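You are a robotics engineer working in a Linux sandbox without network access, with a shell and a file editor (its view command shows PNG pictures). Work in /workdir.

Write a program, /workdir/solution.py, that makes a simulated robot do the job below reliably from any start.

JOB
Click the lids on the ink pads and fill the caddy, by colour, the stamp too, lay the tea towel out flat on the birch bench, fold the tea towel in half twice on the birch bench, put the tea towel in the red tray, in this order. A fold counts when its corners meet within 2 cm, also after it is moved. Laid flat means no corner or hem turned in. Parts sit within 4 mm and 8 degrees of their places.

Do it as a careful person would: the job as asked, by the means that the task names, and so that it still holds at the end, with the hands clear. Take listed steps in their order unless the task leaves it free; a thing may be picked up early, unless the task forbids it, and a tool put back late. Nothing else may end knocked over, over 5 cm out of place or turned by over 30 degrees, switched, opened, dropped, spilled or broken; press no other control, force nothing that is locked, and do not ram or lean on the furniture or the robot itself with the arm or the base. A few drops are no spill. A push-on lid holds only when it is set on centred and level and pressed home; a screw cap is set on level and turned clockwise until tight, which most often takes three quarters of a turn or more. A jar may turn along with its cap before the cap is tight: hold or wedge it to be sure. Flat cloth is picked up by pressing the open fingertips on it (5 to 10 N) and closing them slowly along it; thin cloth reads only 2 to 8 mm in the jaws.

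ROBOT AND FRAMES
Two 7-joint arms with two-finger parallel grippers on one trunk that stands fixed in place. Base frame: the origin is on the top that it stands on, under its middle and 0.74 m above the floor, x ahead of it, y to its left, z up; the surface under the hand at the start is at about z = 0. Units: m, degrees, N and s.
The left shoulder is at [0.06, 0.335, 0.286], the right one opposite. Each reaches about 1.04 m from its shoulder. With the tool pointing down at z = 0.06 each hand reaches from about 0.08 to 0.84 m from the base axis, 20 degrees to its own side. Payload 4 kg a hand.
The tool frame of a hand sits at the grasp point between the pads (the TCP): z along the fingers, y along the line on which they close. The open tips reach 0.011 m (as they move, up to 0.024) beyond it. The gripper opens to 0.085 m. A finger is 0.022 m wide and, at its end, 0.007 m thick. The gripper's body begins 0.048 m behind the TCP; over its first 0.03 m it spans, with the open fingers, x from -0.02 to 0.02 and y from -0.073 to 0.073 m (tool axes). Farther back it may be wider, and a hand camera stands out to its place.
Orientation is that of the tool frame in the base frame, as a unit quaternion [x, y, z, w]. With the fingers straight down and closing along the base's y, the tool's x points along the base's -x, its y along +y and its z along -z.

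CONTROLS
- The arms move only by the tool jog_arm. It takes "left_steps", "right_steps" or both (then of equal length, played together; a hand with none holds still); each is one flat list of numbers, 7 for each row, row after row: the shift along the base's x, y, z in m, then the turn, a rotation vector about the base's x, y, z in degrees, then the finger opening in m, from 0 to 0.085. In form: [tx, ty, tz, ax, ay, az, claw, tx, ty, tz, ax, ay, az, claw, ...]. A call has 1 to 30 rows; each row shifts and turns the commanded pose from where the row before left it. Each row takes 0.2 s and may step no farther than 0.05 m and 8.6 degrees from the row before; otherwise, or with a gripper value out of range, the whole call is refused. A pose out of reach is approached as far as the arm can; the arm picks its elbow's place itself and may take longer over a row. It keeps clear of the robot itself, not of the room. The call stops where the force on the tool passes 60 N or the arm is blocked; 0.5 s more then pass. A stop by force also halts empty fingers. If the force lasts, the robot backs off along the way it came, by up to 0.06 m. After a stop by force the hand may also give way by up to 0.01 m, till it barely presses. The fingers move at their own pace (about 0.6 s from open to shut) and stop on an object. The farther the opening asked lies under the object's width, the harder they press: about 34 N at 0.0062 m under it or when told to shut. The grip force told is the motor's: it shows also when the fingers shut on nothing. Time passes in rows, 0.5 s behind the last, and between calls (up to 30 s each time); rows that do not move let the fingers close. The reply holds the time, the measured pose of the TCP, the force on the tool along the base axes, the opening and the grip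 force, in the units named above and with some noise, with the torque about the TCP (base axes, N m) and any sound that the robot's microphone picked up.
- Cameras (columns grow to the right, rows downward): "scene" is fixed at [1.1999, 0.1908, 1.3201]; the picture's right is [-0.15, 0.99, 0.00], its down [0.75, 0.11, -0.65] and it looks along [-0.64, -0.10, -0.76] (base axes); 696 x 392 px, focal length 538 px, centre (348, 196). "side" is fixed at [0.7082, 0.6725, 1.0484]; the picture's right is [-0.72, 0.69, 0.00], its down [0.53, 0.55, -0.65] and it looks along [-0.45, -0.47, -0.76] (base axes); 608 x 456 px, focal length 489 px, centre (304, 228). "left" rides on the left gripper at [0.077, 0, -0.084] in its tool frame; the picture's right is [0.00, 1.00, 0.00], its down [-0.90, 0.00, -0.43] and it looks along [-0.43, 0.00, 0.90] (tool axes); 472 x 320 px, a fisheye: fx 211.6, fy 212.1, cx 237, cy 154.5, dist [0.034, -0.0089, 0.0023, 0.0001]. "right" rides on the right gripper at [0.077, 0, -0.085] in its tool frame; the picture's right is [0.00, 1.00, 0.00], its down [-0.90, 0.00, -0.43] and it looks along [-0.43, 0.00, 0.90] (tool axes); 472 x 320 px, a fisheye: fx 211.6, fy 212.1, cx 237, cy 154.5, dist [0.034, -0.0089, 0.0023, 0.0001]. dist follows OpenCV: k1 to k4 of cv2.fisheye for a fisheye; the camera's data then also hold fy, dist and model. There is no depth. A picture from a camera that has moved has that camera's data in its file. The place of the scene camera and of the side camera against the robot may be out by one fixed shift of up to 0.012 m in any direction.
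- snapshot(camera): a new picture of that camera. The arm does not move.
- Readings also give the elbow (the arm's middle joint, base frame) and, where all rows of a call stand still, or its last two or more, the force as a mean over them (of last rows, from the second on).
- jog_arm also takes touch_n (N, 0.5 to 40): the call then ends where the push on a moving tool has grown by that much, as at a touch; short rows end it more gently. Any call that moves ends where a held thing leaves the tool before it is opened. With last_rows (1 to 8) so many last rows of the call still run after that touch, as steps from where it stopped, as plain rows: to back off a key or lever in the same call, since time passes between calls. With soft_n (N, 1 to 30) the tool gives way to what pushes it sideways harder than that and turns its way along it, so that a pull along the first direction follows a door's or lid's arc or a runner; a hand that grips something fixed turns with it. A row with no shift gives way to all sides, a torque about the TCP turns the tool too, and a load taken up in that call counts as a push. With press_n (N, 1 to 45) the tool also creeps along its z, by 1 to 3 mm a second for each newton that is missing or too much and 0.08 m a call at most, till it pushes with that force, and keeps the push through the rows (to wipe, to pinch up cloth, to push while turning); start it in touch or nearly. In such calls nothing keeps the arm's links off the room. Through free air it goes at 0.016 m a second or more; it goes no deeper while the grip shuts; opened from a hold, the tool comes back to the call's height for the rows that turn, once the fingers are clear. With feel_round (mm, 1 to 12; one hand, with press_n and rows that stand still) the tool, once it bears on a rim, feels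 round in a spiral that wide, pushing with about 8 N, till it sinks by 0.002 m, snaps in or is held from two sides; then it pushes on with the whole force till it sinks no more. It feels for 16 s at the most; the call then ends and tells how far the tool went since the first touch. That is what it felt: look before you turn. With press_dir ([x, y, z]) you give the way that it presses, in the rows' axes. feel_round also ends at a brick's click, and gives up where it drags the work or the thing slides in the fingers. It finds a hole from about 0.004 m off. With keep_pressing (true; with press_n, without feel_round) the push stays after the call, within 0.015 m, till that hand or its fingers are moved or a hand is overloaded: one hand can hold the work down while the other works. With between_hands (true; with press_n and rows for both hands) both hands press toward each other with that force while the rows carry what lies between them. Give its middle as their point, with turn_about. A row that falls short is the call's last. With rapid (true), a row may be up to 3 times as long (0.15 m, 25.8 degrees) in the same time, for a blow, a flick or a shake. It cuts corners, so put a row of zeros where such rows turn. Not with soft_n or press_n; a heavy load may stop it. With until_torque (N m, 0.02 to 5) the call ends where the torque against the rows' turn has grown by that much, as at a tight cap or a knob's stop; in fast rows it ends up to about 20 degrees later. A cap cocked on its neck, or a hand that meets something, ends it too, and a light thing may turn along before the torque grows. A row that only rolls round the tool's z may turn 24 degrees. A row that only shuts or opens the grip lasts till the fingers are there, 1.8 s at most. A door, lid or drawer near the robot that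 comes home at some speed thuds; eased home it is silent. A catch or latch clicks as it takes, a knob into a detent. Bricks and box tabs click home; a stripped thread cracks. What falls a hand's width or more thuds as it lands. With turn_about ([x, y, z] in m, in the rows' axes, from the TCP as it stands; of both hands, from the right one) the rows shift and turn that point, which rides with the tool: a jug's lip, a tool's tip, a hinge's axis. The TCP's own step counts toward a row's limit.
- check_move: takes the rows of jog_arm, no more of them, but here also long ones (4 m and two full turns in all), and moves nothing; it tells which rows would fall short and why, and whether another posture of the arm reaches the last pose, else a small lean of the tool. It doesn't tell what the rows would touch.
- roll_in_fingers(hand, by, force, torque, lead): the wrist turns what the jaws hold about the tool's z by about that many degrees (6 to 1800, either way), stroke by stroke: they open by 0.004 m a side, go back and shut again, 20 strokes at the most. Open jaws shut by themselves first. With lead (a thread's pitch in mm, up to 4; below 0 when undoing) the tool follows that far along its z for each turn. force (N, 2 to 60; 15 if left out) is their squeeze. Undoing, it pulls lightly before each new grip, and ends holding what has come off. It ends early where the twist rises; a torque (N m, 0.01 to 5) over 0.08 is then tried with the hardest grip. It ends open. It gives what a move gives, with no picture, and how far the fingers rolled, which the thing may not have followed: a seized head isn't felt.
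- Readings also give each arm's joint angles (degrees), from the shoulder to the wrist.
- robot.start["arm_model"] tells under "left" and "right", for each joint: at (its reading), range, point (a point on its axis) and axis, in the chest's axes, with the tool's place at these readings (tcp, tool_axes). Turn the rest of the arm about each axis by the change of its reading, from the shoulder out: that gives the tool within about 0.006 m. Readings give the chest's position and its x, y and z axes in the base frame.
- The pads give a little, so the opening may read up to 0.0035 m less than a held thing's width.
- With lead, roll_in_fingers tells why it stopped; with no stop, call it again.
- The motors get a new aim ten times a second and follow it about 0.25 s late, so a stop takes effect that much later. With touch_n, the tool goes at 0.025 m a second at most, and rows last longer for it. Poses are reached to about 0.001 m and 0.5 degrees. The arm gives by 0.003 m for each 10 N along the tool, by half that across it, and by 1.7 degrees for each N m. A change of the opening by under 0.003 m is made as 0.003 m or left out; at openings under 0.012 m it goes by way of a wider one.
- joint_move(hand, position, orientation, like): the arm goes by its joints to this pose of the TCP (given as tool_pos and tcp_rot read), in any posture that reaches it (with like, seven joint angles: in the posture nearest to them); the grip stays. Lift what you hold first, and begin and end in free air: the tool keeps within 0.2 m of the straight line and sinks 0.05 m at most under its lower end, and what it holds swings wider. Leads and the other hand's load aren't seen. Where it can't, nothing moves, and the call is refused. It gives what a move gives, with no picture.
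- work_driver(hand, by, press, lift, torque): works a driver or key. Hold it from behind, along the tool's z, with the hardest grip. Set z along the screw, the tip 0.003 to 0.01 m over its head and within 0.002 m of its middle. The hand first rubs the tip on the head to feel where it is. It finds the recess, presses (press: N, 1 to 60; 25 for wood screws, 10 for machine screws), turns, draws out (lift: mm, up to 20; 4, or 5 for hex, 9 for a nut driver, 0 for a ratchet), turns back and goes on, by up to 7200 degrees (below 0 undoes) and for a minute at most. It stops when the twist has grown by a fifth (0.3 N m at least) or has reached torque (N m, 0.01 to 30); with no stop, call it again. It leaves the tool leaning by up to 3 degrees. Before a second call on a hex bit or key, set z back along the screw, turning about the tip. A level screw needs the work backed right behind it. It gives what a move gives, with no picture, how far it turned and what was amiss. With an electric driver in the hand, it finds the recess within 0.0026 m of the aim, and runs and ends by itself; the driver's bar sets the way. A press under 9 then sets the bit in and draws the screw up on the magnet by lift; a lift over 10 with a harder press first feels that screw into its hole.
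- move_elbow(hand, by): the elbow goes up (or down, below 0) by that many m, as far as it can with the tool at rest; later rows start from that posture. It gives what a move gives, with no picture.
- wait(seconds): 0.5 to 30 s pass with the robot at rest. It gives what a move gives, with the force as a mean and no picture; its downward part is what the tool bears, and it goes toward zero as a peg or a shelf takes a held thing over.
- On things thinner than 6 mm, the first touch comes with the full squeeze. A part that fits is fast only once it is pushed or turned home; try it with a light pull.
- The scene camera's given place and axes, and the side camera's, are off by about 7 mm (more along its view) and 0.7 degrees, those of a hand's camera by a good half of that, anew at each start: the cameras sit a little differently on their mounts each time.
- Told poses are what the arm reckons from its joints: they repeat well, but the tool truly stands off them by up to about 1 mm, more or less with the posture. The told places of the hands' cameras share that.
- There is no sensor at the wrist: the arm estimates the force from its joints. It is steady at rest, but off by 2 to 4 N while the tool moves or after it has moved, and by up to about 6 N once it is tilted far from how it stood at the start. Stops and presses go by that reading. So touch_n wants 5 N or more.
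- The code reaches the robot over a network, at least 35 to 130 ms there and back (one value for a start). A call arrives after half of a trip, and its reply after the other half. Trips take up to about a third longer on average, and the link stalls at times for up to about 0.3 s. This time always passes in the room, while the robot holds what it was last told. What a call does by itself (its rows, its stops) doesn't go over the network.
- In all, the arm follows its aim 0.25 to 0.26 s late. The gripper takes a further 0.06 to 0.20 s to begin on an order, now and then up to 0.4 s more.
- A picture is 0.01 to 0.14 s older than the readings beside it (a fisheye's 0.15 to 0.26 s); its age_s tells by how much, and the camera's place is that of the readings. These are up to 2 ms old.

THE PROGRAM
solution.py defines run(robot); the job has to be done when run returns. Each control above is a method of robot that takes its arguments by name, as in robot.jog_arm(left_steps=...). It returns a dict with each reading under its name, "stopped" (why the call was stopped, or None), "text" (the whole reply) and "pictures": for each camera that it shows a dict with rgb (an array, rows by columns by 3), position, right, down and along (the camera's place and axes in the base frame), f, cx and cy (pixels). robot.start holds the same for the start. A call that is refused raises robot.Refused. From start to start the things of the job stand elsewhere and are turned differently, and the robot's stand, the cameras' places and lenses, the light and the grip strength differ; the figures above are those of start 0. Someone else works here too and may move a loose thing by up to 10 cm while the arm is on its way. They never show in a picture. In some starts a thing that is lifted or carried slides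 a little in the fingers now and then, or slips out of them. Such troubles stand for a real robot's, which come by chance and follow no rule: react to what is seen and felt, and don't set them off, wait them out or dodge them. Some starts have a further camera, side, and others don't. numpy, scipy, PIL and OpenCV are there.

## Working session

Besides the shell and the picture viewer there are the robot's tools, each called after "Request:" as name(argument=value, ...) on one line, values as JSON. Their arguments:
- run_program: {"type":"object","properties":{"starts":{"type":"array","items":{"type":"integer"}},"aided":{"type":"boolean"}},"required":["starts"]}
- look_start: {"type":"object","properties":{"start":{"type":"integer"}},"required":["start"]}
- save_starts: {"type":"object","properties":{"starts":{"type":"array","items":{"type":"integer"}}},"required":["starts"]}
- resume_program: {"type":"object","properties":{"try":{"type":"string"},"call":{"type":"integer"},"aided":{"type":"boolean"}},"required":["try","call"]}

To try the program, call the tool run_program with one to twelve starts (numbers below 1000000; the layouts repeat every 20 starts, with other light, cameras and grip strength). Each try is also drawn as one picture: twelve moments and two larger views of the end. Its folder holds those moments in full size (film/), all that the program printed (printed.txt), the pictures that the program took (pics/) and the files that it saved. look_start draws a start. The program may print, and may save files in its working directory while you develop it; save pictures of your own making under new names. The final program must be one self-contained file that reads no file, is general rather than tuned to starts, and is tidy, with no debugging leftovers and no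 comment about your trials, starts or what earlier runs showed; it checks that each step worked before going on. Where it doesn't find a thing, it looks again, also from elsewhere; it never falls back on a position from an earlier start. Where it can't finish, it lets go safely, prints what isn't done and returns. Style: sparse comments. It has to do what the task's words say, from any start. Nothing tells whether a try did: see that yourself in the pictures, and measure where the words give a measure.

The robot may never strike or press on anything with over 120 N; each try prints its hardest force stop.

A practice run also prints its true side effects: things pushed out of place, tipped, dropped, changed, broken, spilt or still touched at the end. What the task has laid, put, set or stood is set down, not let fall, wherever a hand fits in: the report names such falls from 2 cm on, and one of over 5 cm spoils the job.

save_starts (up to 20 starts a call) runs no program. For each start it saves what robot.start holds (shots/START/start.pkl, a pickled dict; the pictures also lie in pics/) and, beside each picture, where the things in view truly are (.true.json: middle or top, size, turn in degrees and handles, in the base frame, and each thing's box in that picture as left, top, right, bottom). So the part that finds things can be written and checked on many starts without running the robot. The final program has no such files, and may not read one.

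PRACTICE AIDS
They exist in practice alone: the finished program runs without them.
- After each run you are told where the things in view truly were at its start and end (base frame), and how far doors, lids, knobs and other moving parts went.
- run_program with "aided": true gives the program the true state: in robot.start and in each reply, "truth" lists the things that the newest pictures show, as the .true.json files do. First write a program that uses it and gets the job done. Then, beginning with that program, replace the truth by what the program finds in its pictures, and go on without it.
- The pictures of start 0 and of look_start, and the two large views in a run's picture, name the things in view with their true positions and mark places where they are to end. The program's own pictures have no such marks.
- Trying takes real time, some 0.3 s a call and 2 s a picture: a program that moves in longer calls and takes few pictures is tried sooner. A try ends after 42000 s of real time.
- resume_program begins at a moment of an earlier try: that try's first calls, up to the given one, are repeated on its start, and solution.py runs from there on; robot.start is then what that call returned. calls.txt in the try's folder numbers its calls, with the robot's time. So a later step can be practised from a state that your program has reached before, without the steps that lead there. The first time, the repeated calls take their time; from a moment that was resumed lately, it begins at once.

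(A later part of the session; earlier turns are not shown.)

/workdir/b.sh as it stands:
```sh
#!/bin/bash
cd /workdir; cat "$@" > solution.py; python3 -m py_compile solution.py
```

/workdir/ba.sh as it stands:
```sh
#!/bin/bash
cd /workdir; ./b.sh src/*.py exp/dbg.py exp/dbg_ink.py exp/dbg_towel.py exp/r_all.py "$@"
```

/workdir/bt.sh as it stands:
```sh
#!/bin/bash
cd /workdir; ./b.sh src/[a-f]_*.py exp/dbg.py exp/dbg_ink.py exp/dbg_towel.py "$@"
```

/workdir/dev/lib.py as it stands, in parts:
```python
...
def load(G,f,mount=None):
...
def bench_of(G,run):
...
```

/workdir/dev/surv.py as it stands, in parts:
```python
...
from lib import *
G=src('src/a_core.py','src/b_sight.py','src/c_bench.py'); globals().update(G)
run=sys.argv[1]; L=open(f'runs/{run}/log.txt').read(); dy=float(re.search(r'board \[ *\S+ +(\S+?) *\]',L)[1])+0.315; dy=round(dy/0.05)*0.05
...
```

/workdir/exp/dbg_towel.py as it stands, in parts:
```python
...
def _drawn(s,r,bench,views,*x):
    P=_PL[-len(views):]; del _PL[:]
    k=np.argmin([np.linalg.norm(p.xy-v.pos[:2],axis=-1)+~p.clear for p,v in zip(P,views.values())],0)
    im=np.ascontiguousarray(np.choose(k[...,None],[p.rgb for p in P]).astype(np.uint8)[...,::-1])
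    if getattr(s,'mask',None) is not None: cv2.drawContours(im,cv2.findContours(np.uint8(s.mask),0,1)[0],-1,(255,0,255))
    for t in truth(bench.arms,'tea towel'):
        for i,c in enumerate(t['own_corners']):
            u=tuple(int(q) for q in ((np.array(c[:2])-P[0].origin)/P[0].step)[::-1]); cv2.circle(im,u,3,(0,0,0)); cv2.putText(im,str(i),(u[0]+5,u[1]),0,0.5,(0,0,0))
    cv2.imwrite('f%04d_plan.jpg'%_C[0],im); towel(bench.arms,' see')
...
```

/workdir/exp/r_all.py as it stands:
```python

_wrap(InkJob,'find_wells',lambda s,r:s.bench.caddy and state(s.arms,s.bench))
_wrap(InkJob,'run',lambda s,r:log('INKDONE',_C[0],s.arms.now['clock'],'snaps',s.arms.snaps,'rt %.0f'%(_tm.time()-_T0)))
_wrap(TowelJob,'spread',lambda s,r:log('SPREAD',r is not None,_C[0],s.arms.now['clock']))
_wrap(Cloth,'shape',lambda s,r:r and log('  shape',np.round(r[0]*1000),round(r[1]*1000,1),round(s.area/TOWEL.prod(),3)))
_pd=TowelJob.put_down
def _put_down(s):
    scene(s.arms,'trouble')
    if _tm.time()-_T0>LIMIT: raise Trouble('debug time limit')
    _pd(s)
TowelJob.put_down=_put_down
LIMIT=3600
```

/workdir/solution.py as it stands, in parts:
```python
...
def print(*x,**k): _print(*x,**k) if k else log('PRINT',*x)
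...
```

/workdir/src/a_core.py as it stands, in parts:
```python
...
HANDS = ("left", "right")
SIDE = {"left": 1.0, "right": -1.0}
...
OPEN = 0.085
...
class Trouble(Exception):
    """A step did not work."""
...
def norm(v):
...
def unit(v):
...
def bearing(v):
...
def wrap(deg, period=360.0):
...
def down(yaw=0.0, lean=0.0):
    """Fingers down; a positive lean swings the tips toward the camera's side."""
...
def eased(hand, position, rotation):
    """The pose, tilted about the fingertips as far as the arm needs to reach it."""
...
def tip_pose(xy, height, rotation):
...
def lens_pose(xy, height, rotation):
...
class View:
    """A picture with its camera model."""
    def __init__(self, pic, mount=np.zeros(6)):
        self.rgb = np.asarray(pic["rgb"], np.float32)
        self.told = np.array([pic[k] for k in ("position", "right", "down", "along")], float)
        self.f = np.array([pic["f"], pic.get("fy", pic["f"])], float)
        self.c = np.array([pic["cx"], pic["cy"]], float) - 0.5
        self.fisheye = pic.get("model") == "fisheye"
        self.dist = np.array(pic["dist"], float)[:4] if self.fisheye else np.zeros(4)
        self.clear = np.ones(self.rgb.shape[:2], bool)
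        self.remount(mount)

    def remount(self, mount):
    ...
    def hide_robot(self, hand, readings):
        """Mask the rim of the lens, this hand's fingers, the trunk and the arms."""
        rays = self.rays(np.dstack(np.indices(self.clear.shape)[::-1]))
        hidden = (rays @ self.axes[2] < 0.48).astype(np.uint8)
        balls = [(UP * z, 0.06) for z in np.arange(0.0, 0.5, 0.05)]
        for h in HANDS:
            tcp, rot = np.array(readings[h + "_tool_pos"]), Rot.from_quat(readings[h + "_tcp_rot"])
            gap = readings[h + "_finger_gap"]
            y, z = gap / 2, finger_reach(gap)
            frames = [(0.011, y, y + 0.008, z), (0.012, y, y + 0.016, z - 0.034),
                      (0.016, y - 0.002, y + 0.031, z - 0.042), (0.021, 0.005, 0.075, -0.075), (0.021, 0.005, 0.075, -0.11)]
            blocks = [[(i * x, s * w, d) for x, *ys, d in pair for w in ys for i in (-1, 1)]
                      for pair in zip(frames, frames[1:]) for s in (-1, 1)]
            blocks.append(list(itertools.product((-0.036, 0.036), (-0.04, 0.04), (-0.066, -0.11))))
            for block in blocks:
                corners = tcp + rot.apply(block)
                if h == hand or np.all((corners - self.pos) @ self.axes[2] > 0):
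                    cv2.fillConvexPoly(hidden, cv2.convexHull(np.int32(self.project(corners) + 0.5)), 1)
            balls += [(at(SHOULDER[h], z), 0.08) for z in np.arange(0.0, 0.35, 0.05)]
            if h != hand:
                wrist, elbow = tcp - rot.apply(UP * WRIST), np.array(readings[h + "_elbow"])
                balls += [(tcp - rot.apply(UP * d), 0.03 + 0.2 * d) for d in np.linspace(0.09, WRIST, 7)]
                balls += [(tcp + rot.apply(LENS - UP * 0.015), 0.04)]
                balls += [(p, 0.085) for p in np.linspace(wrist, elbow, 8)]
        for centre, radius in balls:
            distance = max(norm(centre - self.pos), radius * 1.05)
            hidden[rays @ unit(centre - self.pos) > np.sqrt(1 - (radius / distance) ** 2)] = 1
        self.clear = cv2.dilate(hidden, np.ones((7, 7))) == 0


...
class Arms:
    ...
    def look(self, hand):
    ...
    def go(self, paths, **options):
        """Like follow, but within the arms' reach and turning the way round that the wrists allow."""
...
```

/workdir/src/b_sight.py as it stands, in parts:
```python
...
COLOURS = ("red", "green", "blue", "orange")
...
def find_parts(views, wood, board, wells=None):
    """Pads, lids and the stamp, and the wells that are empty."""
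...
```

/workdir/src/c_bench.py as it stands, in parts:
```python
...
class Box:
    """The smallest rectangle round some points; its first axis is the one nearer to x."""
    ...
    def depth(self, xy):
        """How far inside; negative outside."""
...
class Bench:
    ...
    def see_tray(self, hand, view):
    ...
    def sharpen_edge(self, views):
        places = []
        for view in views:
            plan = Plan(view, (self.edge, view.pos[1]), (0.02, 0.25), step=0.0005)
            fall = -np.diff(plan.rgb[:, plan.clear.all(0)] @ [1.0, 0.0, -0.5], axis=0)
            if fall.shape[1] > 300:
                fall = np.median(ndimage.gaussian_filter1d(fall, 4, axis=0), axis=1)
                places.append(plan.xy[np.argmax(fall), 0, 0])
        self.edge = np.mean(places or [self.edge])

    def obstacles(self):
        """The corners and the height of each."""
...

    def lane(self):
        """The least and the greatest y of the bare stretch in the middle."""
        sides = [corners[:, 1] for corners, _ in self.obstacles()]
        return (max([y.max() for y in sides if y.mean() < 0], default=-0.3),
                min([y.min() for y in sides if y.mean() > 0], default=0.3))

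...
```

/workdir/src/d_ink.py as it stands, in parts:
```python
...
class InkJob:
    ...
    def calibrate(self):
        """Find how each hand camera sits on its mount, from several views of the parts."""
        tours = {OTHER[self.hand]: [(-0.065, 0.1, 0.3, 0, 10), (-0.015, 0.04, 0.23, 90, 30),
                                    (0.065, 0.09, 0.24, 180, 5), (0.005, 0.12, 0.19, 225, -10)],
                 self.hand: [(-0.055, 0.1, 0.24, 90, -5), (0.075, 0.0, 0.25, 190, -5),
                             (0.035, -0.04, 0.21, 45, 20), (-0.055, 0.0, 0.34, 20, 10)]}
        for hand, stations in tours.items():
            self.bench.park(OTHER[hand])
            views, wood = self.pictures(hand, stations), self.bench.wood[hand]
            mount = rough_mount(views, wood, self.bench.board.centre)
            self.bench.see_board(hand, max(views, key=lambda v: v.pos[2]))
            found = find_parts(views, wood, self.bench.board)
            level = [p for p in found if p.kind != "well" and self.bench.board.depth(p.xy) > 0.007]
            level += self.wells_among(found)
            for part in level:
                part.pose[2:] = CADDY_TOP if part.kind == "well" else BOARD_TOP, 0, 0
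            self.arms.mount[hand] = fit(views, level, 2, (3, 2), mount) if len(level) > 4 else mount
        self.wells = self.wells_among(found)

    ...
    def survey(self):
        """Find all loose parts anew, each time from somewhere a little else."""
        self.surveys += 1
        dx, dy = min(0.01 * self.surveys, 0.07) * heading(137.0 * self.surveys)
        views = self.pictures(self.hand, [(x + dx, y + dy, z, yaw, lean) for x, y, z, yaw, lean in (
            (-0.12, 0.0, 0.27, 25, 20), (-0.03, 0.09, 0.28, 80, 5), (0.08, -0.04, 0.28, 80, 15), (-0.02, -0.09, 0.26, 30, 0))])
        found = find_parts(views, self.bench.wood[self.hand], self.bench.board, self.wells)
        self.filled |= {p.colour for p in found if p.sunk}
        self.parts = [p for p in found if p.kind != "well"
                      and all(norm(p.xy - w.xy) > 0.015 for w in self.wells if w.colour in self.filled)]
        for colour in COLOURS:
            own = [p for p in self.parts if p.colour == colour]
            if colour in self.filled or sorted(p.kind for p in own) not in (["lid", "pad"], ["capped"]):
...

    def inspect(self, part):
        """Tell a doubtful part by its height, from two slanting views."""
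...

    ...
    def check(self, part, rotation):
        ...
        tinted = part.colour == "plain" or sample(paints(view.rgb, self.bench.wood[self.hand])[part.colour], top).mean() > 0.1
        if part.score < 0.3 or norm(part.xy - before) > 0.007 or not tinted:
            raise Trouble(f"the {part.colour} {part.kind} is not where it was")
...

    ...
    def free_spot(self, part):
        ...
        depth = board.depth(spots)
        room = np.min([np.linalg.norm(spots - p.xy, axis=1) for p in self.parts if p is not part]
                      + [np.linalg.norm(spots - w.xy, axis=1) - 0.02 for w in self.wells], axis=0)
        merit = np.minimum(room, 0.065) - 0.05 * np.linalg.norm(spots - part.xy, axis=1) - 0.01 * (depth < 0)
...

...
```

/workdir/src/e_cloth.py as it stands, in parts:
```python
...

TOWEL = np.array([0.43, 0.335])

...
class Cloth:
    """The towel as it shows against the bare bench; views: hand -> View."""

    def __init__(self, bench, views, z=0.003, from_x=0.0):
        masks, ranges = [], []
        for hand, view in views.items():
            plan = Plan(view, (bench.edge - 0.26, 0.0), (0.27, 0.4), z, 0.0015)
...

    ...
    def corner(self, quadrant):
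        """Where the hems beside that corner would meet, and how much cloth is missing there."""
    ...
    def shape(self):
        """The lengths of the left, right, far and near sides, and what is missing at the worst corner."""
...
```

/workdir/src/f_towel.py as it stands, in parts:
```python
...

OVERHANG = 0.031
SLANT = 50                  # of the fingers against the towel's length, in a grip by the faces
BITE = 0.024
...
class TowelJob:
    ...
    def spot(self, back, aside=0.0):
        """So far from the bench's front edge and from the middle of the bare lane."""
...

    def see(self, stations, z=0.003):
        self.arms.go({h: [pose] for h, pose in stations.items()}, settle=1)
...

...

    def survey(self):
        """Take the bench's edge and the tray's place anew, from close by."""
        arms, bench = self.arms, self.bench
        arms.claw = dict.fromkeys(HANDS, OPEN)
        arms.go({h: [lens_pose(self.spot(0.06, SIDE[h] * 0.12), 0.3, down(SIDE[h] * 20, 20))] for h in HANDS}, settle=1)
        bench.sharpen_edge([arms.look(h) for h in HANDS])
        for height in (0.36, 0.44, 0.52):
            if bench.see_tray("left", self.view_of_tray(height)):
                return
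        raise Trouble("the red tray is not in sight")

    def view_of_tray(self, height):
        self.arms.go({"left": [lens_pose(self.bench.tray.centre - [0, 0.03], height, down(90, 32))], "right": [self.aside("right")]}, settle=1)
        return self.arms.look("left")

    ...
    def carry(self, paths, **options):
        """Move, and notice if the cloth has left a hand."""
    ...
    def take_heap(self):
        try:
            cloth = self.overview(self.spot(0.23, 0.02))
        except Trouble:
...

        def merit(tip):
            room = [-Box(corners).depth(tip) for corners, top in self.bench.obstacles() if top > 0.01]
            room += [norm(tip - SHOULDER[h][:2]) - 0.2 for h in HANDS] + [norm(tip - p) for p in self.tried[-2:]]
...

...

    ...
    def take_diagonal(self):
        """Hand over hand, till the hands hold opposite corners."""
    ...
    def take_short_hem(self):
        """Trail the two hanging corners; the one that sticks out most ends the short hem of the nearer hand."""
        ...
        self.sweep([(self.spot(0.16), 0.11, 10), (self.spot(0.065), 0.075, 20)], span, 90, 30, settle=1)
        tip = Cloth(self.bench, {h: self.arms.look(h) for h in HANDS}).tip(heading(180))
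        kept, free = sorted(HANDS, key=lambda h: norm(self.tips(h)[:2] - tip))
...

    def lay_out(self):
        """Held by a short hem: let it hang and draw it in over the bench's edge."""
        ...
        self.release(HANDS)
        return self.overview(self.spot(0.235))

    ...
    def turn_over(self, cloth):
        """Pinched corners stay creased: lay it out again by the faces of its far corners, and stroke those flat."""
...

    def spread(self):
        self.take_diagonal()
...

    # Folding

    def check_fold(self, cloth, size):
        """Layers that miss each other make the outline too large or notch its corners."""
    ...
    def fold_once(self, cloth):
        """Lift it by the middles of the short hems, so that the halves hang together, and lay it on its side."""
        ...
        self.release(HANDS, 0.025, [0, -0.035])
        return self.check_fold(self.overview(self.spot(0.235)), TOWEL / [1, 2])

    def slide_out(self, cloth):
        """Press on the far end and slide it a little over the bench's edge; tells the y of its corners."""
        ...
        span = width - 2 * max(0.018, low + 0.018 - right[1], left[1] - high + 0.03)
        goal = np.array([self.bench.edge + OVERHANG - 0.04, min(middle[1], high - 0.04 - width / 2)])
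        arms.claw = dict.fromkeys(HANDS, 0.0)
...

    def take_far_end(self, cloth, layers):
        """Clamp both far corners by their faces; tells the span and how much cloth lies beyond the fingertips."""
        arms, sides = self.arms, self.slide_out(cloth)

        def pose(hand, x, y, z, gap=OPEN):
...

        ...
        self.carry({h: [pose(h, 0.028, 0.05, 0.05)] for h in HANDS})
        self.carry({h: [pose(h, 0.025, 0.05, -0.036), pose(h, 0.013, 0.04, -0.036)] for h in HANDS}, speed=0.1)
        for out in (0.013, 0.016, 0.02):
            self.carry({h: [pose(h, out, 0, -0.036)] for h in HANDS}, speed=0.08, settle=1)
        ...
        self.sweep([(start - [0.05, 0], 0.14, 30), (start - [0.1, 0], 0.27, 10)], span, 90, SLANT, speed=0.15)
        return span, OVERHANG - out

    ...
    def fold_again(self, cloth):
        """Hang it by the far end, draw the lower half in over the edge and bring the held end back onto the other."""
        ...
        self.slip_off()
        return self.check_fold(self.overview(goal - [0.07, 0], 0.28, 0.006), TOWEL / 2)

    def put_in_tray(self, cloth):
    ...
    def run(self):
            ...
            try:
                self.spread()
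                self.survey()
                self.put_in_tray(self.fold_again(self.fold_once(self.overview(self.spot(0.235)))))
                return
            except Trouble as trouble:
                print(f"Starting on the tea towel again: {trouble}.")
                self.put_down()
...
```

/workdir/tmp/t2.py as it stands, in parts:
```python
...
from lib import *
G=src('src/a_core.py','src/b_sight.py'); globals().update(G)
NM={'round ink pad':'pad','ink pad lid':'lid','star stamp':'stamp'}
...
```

```bash
cd /workdir && python3 - <<'E'
import sys; sys.path.insert(0,'dev'); from ed import sub
sub('src/a_core.py',
('''        """Mask the rim of the lens, this hand's fingers, the trunk and the arms."""
''','''        """Mask the rim of the lens, this hand's fingers, the trunk and the arms."""
        self.hand = hand
'''),
('''        self.clear = np.ones(self.rgb.shape[:2], bool)
''','''        self.clear = np.ones(self.rgb.shape[:2], bool)
        self.hand = None
'''))
sub('src/c_bench.py',
('''    def lane(self):''','''    def ground(self, xy, radius):
        """The height of what stands near that spot."""
        return max([top for corners, top in self.obstacles() if Box(corners).depth(xy) > -radius], default=0.0)

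    def lane(self):'''))
sub('src/e_cloth.py',
('TOWEL = np.array([0.43, 0.335])','TOWEL = np.array([0.433, 0.334])'),
('bare bench; views: hand -> View."""','bare bench."""'),
('for hand, view in views.items():','for view in views:'),
('bench.wood[hand]','bench.wood[view.hand]'))
sub('src/f_towel.py',
('OVERHANG = 0.031\n','OVERHANG = {1: 0.026, 2: 0.031, 4: 0.031}   # by layers; a single one droops\n'),
(('    def see(self, stations','    def survey'),
'''    def see(self, *stations, z=0.003):
        views = []
        for poses in stations:
            self.arms.go({h: [pose] for h, pose in poses.items()}, settle=1)
            views += [self.arms.look(h) for h in poses]
        return Cloth(self.bench, views, z)

    def overview(self, *centres, height=0.38, z=0.003):
        return self.see(*[{h: lens_pose(centre + [0, SIDE[h] * 0.1], height, down(SIDE[h] * 90, 12)) for h in HANDS}
                          for centre in centres or [self.spot(0.235)]], z=z)

    def close_look(self, aside=0.0):
        self.arms.claw = dict.fromkeys(HANDS, 0.0)
        return self.overview(self.spot(0.34, aside), self.spot(0.1, aside), height=0.23)

'''),
('self.overview(self.spot(0.23, 0.02))','self.overview()'),
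('self.check_fold(self.overview(self.spot(0.235)), TOWEL / [1, 2])','self.check_fold(self.close_look(-0.025), TOWEL / [1, 2])'),
('self.overview(self.spot(0.235))','self.overview()'),
('self.overview(goal - [0.07, 0], 0.28, 0.006)','self.overview(goal - [0.09, 0], height=0.26, z=0.006)'),
('{h: self.arms.look(h) for h in HANDS}','[self.arms.look(h) for h in HANDS]'),
("for corners, top in self.bench.obstacles() if top > 0.01]","for corners, _ in self.bench.obstacles()]"),
(('    def spread(self):','    # Folding'),
'''    def stroke(self, hand, corner, outward):
        """The path of shut fingertips that skim outward over a corner."""
        yaw = min((bearing(outward) + k for k in (0, 90, 180, 270)), key=lambda y: abs(wrap(y - SIDE[hand] * 120)))
        ground = max(self.bench.ground(corner + outward * along, 0.015) for along in (-0.05, -0.02, 0.008))
        path = []
        for along, z in ((-0.055, 0.05), (-0.05, 0.004), (0.008, 0.0035), (0.008, 0.05)):
            rotation = eased(hand, *tip_pose(corner + outward * along, z, down(yaw)))[1]
            path.append(tip_pose(corner + outward * along, ground + z + np.abs(rotation.as_matrix()[2, :2]) @ [0.011, 0.007], rotation))
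        return path

    def smooth(self, cloth):
        """Brush down the corners that stand up or curl in."""
        if cloth.area < 0.65 * TOWEL.prod() or np.any(2 * cloth.box.half > TOWEL + 0.06) or abs(bearing(cloth.box.axes[0])) > 25:
            raise Trouble("the tea towel does not lie open")
        self.arms.claw = dict.fromkeys(HANDS, 0.0)
        for way in (1, -1):
            paths = {h: self.stroke(h, cloth.corner([way, SIDE[h]])[0], unit([way, SIDE[h]] @ cloth.box.axes)) for h in HANDS}
            self.carry({h: path[:1] for h, path in paths.items()})
            self.carry({h: path[1:] for h, path in paths.items()}, speed=0.07)
        return self.close_look()

    def spread(self):
        self.take_diagonal()
        self.take_short_hem()
        cloth = self.smooth(self.lay_out())
        for allowance in (0.0, 0.001, 0.002, 0.003):
            sides, missing = cloth.shape()
            if cloth.area > 0.975 * TOWEL.prod() and missing < 0.005 + allowance and np.min(sides - np.repeat(TOWEL, 2)) > -0.009 - allowance:
                return cloth
            cloth = self.smooth(self.turn_over(cloth))
        raise Trouble("the tea towel does not lie flat")

'''),
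('    def slide_out(self, cloth):','    def slide_out(self, cloth, overhang):'),
('self.bench.edge + OVERHANG - 0.04','self.bench.edge + overhang - 0.04'),
('self.slide_out(cloth)','self.slide_out(cloth, OVERHANG[layers])'),
('OVERHANG - out','OVERHANG[layers] - out'),
('for out in (0.013, 0.016, 0.02):','for out in (0.012, 0.015, 0.019):'),
('pose(h, 0.013, 0.04, -0.036)','pose(h, 0.012, 0.04, -0.036)'),
('''                self.spread()
                self.survey()
                self.put_in_tray(self.fold_again(self.fold_once(self.overview())))
''','''                self.survey()
                folded = self.fold_again(self.fold_once(self.spread()))
                self.find_tray()
                self.put_in_tray(folded)
'''),
(('    def survey(self):','    def view_of_tray'),
'''    def survey(self):
        """Take the bench's edge and the tray's place anew, from close by."""
        arms = self.arms
        arms.claw = dict.fromkeys(HANDS, OPEN)
        arms.go({h: [lens_pose(self.spot(0.06, SIDE[h] * 0.12), 0.3, down(SIDE[h] * 20, 20))] for h in HANDS}, settle=1)
        self.bench.sharpen_edge([arms.look(h) for h in HANDS])
        self.find_tray()

    def find_tray(self):
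        self.arms.claw["left"] = OPEN
        if not any(self.bench.see_tray("left", self.view_of_tray(height)) for height in (0.36, 0.44, 0.52)):
            raise Trouble("the red tray is not in sight")

'''))
sub('src/d_ink.py',
('''        found = find_parts(views, self.bench.wood[self.hand], self.bench.board, self.wells)
        self.filled |=''','''        if self.surveys > 1:
            self.follow_caddy(find_parts(views, self.bench.wood[self.hand], self.bench.board))
        found = find_parts(views, self.bench.wood[self.hand], self.bench.board, self.wells)
        self.filled |='''),
('''    def inspect(self, part):''','''    def follow_caddy(self, parts):
        """The caddy is loose: move the wells to where their colours now show in the same pattern."""
        old = np.array([complex(*w.xy) for w in self.wells])
        old -= old[:-1].mean()
        for new in map(np.array, itertools.product(*[[complex(*p.xy) for p in parts if p.colour == w.colour] for w in self.wells[:-1]])):
            places = new.mean() + old * np.exp(1j * np.angle(np.vdot(old[:-1], new)))
            if np.abs(places[:-1] - new).max() < 0.003:
                for well, place in zip(self.wells, places):
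                    well.pose[:2] = place.real, place.imag
                self.bench.caddy = Box(np.array([w.xy for w in self.wells]))

    def inspect(self, part):'''),
('''        room = np.min([np.linalg.norm(spots - p.xy, axis=1) for p in self.parts if p is not part]
''','''        room = np.min([np.linalg.norm(spots - p.xy, axis=1) for p in self.parts if p is not part]
'''))
sub('exp/dbg_towel.py',('zip(P,views.values())','zip(P,views)'))
E
sed -n '/def run(self)/,$p' src/f_towel.py; grep -E "check|hold|lower|press|!!|PRINT" runs/049_start23/log.txt | sed -n '22,48p' | sed 's/, /,/g' | cut -c1-150; cat exp/dbg_ink.py | cut -c1-220
```

```text
    def run(self):
        for _ in range(6):
            try:
                self.survey()
                folded = self.fold_again(self.fold_once(self.spread()))
                self.find_tray()
                self.put_in_tray(folded)
                return
            except Trouble as trouble:
                print(f"Starting on the tea towel again: {trouble}.")
                self.put_down()
        raise Trouble("the tea towel would not stay folded")
 check orange lid 0.71 [('lid',[0.2,0.2],[0.006,0.022],0)]
 check orange pad 0.82 [('pad',[0.3,0.2],[0.006,0.035],0)]
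  hold 0.44 [0.1 0.8] [('lid',[0.7,0.0],[0.063,0.08],1)]
  lower [0.1 0.1 1. ] [ 0.4 -1.   4.4] 0.0359
   !! 113 175.7 jog_arm ['heard: snap']
  press 20 [ 0.3524 -0.2432  0.0257] [-1.8 -1.7 19.7]
 check blue capped 0.93 [('pad',[1.0,0.3],[0.006,0.035],0),('lid',[1.0,0.3],[0.026,0.042],0)]
 check blue well 0.94 []
  hold 0.74 [ 0.4 -0.5] [('pad',[0.7,-0.6],[0.064,0.092],0)]
  lower [ 0.1 -0.5  0.1] [-0.5 -0.3  4.2] 0.0359
 check red capped 0.93 [('pad',[0.7,-0.3],[0.006,0.035],0),('lid',[0.7,-0.3],[0.026,0.042],0)]
 check red well 0.95 []
  hold 0.68 [ 0.6 -0.3] [('pad',[1.0,0.2],[0.063,0.092],0)]
  lower [ 0.5 -0.2  7. ] [ 0.1 -0.6  0. ] 0.0365
   !! 149 244.5 jog_arm ['the right tool went since the first touch: [0.0008,-0.0002,0.0]']
  press 9 [ 0.2861 -0.3494  0.0119] [0.6 1.5 9.5]
 check green capped 0.93 [('pad',[0.9,0.6],[0.006,0.035],0),('lid',[0.9,0.6],[0.026,0.042],0)]
 check green well 0.89 []
  hold 0.48 [1.6 1.5] [('pad',[15.7,-5.4],[0.012,0.041],0)]
  lower [ 0.   0.1 -0. ] [1.1 0.1 3.3] 0.0359
 check orange capped 0.39 [('pad',[-0.2,0.5],[0.006,0.035],0),('lid',[-0.2,0.5],[0.026,0.042],0)]
 check orange well 0.32 []
  hold 0.40 [-0.   0.2] [('pad',[15.8,-7.3],[0.012,0.041],0)]
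  lower [ 0.4 -0.1  7.9] [-0.6 -1.   0.6] 0.0359
   !! 179 315.7 jog_arm ['the right tool went since the first touch: [0.0009,-0.0007,0.0]']
  press 9 [ 0.2321 -0.2497  0.0197] [-0.2  1.3  7.7]
PRINT Trying again: the orange capped did not go into its well.

_print=print
def print(*x,**k): _print(*x,**k) if k else log('PRINT',*x)
def _near(a,xy,names=('round ink pad','ink pad lid','star stamp')):
    return [(t['name'][-3:],(np.round((np.array(t['centre'])[:2]-xy[:2])*1000,1)).tolist(),t['foot_top_z'],t['tilt']) for t in a.now.get('truth',[]) if t['name'] in names and norm(np.array(t['centre'])[:2]-xy[:2])<0.02]
def _wrap(cls,name,after):
    f=getattr(cls,name)
    def g(self,*x,**k):
        r=None
        try: r=f(self,*x,**k); return r
        finally: after(self,r,*x)
    setattr(cls,name,g)
_fit=fit; _LAST=[]
def fit(views,parts,*x):
    r=_fit(views,parts,*x); _LAST.append(parts[0]); del _LAST[:-5]; return r
_wrap(InkJob,'calibrate',lambda s,r:log('mount',{h:np.round(m,4).tolist() for h,m in s.arms.mount.items()},'board',s.bench.board.centre,s.bench.board.half,'edge',s.bench.edge,'tray',s.bench.tray and (s.bench.tray.centre,
_wrap(InkJob,'find_wells',lambda s,r:log('wells',[(w.colour[0],np.round(w.xy*1000,1).tolist(),round(w.score,2)) for w in s.wells]))
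_wrap(InkJob,'survey',lambda s,r:log('SURVEY',_C[0],s.arms.now['clock'],' '.join('%s.%s%s:%.2f'%(p.colour[0],p.kind,'*'*int(s.on_edge(p)),p.score) for p in s.parts),''.join(c[0] for c in s.filled)))
_wrap(InkJob,'inspect',lambda s,r,p:log('INSPECT',p.colour,p.kind,[(q.kind,round(q.score,2)) for q in s.parts if norm(q.xy-p.xy)<0.02]))
_wrap(InkJob,'check',lambda s,r,p,rot:log(' check',p.colour,p.kind,'%.2f'%p.score,_near(s.arms,p.xy)))
_wrap(InkJob,'check_hold',lambda s,r,v:s.held and log('  hold %.2f'%_LAST[-1].score,np.round((_LAST[-1].xy-s.held_foot()[:2])*1000,1),_near(s.arms,s.held_foot())[:1]))
_wrap(InkJob,'lower',lambda s,r,f,*x:s.held and log('  lower',np.round((s.held_foot()-f)*1000,1),s.arms.force(s.hand),s.arms.gap(s.hand)))
_wrap(InkJob,'press',lambda s,r,f,*x:log('  press',f,s.held_foot() if s.held else s.arms.pos(s.hand),s.arms.force(s.hand)))
```

```bash
cd /workdir && python3 dev/moved.py 049_start23 | cut -c1-400; grep -E "check|hold|lower|press|!!|PRINT|SURVEY|wells" runs/049_start23/log.txt | sed -n '1,2p;51,72p' | sed 's/, /,/g' | cut -c1-150; grep -h " check orange" runs/04[79]_*/log.txt | awk '{print $3,$4}' | sort | awk '{a[$1]=a[$1]" "$2} END{for(k in a) print k,a[k]}'; cat dev/lib.py | head -30; ls runs/049_start23/v01[5-9]*
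```

```text
049_start23 | caddy 145>154 [3, 1, -6]
wells [('b',[284.0,-281.6],0.84),('r',[284.7,-348.0],0.86),('g',[231.1,-381.4],0.89),('o',[229.6,-249.1],0.94),('p',[230.4,-315.3],0.94)]
SURVEY 33 55.1 o.lid*:0.86 r.pad:0.78 r.lid:0.77 b.lid:0.75 p.stamp:0.74 g.lid:0.74 b.pad:0.72 g.pad:0.71 o.pad:0.63 
  press 9 [ 0.2321 -0.2497  0.0197] [-0.2  1.3  7.7]
PRINT Trying again: the orange capped did not go into its well.
  lower [ 0.   0.  -0.3] [ 0.  -1.5  4.1] 0.0359
SURVEY 195 337.1 p.stamp:0.73 o.capped:0.60 gbr
 check orange capped 0.37 [('pad',[0.3,0.4],[0.006,0.035],0),('lid',[0.3,0.4],[0.026,0.042],0)]
 check orange well 0.26 []
PRINT Trying again: the orange well is not where it was.
  lower [0.1 0.8 0.2] [ 0.4 -1.5  3.2] 0.0359
SURVEY 229 392.9 p.stamp:0.67 o.pad:0.56 gbr
 check plain stamp 0.75 [('amp',[0.1,0.0],[0.006,0.056],0)]
 check plain well 0.92 []
  hold 0.42 [0.8 1.6] [('pad',[13.4,1.0],[0.012,0.041],0)]
  lower [ 0.7  0.2 -0.2] [ 0.3 -0.3  3.2] 0.0236
SURVEY 260 443.1 o.capped:0.55 gbrp
 check orange capped 0.38 [('pad',[-0.2,0.5],[0.006,0.035],0),('lid',[-0.2,0.5],[0.026,0.042],0)]
 check orange well 0.39 []
  hold 0.55 [-0.4  0.8] [('pad',[19.0,-0.5],[0.012,0.041],0)]
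  lower [-0.4  0.2  8. ] [ 0.  -0.2  1.2] 0.0359
   !! 272 477.1 jog_arm ['the right tool went since the first touch: [0.0001,-0.0013,0.0]']
  press 9 [ 0.2324 -0.2489  0.02  ] [ 1.6 -1.7  5.2]
PRINT Trying again: the orange capped did not go into its well.
  lower [ 0.4 -0.2  0.2] [ 0.1 -0.2  1.3] 0.0359
well  0.26 0.32 0.39 0.82 0.93 0.93 0.94 0.94 0.94 0.95 0.95 0.96 0.96 0.96 0.97 0.97 0.97
pad  0.76 0.77 0.79 0.79 0.81 0.82 0.82 0.83 0.83 0.84 0.85 0.86 0.87 0.88 0.90 0.93
lid  0.51 0.61 0.66 0.67 0.68 0.70 0.71 0.71 0.71 0.73 0.75 0.77 0.79 0.80 0.80 0.81 0.81 0.84 0.85 0.86
capped  0.37 0.38 0.39 0.41 0.42 0.42 0.43 0.44 0.45 0.47 0.52 0.52 0.54 0.55 0.56 0.64 0.72
import sys,json,glob,pickle,cv2,numpy as np
sys.path.insert(0,'/workdir/dev')
from mont import mont
np.set_printoptions(precision=4,suppress=True,linewidth=200)
def src(*fs):
    g={}
    exec(compile(''.join(open('/workdir/'+f).read() for f in fs),'src','exec'),g); return g
def pic(path):
    d=json.load(open(path[:-4]+'.json')); d['rgb']=cv2.imread(path)[...,::-1]; return d
def true(path): return json.load(open(path[:-4]+'.true.json'))['things']
def show(ims,cols,labels=None,scale=1,out='/workdir/tmp/a.png'):
    ims=[i.astype(np.uint8)*255 if i.dtype==bool else np.clip(i,0,255).astype(np.uint8) for i in ims]
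    ims=[i[...,::-1] if i.ndim==3 else i for i in ims]
    if scale!=1: ims=[cv2.resize(i,None,fx=scale,fy=scale,interpolation=cv2.INTER_CUBIC if scale>1 else cv2.INTER_AREA) for i in ims]
    cv2.imwrite(out,mont(ims,cols,labels))
def load(G,f,mount=None):
    d=pickle.load(open(f,'rb')); h=d['hand']; v=G['View'](d['pictures'][h],d['mount'] if mount is None else mount); v.hide_robot(h,d); v.d=d; v.hand=h; v.name=f.split('/')[-1][:-4]+h[0]; return v
def views(G,run): return [load(G,f) for f in sorted(glob.glob(f'/workdir/runs/{run}/v*.pkl'))]
def edge(im,m,c):
    im=np.ascontiguousarray(np.clip(im,0,255).astype(np.uint8)); cv2.drawContours(im,cv2.findContours(m.astype(np.uint8),cv2.RETR_LIST,1)[0],-1,c); return im
def bench_of(G,run):
    import re
    S=eval(re.search(r'^STATE (.*)',open(f'/workdir/runs/{run}/log.txt').read(),re.M)[1]); b=G['Bench'].__new__(G['Bench'])
    b.wood={h:np.array(m) for h,m in S['wood'].items()}; b.edge=S['edge']
    for k in('board','caddy','tray'): setattr(b,k,G['Box'](np.array(S[k])))
    return b
ALL=lambda:src(*sorted(f[9:] for f in glob.glob('/workdir/src/[a-f]_*.py')))
runs/049_start23/v0154.pkl
runs/049_start23/v0161.pkl
runs/049_start23/v0169.pkl
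runs/049_start23/v0175.pkl
runs/049_start23/v0189.pkl
runs/049_start23/v0191.pkl
runs/049_start23/v0193.pkl
runs/049_start23/v0195.pkl
runs/049_start23/v0197.pkl
```

```bash
cd /workdir && python3 - <<'E'
import sys; sys.path.insert(0,'dev'); from ed import sub
sub('src/d_ink.py',('if part.score < 0.3 or norm','if part.score < (0.6 if part.kind == "well" else 0.27) or norm'))
E
./ba.sh && python3 -m pyflakes solution.py 2>&1 | head; python3 - <<'E'
import sys; sys.path.insert(0,'dev'); from lib import *
G=ALL(); b=bench_of(G,'049_start23')
V=[load(G,f'runs/049_start23/v0{n}.pkl') for n in (189,191,193,195)]
J=G['InkJob'].__new__(G['InkJob']); J.bench=b
J.wells=[G['Part']('well',c,np.array([x,y,20])/1000) for c,x,y in (('blue',284.0,-281.6),('red',284.7,-348.0),('green',231.1,-381.4),('orange',229.6,-249.1),('plain',230.4,-315.3))]
import time; t=time.time(); P=G['find_parts'](V,b.wood['right'],b.board); print(time.time()-t,[(p.colour,p.kind,np.round(p.foot*1000),round(p.score,2)) for p in P])
J.follow_caddy(P); print([np.round(w.xy*1000,1) for w in J.wells])
E
```

```text
python3.13: No module named pyflakes
1.0221717357635498 [('plain', 'stamp', array([ 417., -314.,    6.]), 0.73), ('orange', 'well', array([ 240., -246.,   20.]), 0.73), ('orange', 'capped', array([ 356., -234.,    6.]), 0.6), ('green', 'well', array([ 229., -377.,   20.]), 0.5), ('blue', 'capped', array([ 291., -285.,   16.]), 0.48), ('red', 'capped', array([ 284., -352.,   12.]), 0.45)]
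[array([ 290.8, -284.6]), array([ 284.5, -350.7]), array([ 227.7, -378.2]), array([ 240.2, -246.5]), array([ 234. , -312.4])]
```

```bash
cd /workdir && python3 - <<'E'
import sys; sys.path.insert(0,'dev'); from ed import sub
sub('src/d_ink.py',(('        old = np.array([complex(*w.xy) for w in self.wells])','    def inspect'),
'''        old, fits = np.array([complex(*w.xy) for w in self.wells]), []
        for trio in map(list, itertools.combinations(range(len(COLOURS)), 3)):
            seen = [[complex(*p.xy) for p in parts if p.colour == self.wells[k].colour] for k in trio]
            pattern = old - old[trio].mean()
            for new in itertools.product(*seen):
                places = np.mean(new) + pattern * np.exp(1j * np.angle(np.vdot(pattern[trio], new)))
                fits += [places] * int(np.abs(places[trio] - new).max() < 0.002)
        if fits and np.abs(np.median(fits, axis=0) - old).max() > 0.003:
            for well, place in zip(self.wells, np.median(fits, axis=0)):
                well.pose[:2] = place.real, place.imag
            self.bench.caddy = Box(np.array([w.xy for w in self.wells]))

'''))
E
./ba.sh; python3 - <<'E'
import sys; sys.path.insert(0,'dev'); from lib import *
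G=ALL(); b=bench_of(G,'049_start23')
V=[load(G,f'runs/049_start23/v0{n}.pkl') for n in (189,191,193,195)]
J=G['InkJob'].__new__(G['InkJob']); J.bench=b
J.wells=[G['Part']('well',c,np.array([x,y,20])/1000) for c,x,y in (('blue',284.0,-281.6),('red',284.7,-348.0),('green',231.1,-381.4),('orange',229.6,-249.1),('plain',230.4,-315.3))]
J.follow_caddy(G['find_parts'](V,b.wood['right'],b.board)); print([np.round(w.xy*1000,1) for w in J.wells])
E
```

```text
[array([ 291. , -284.2]), array([ 284.6, -350.8]), array([ 227.7, -378.2]), array([ 240.2, -246.6]), array([ 234.1, -312.4])]
```

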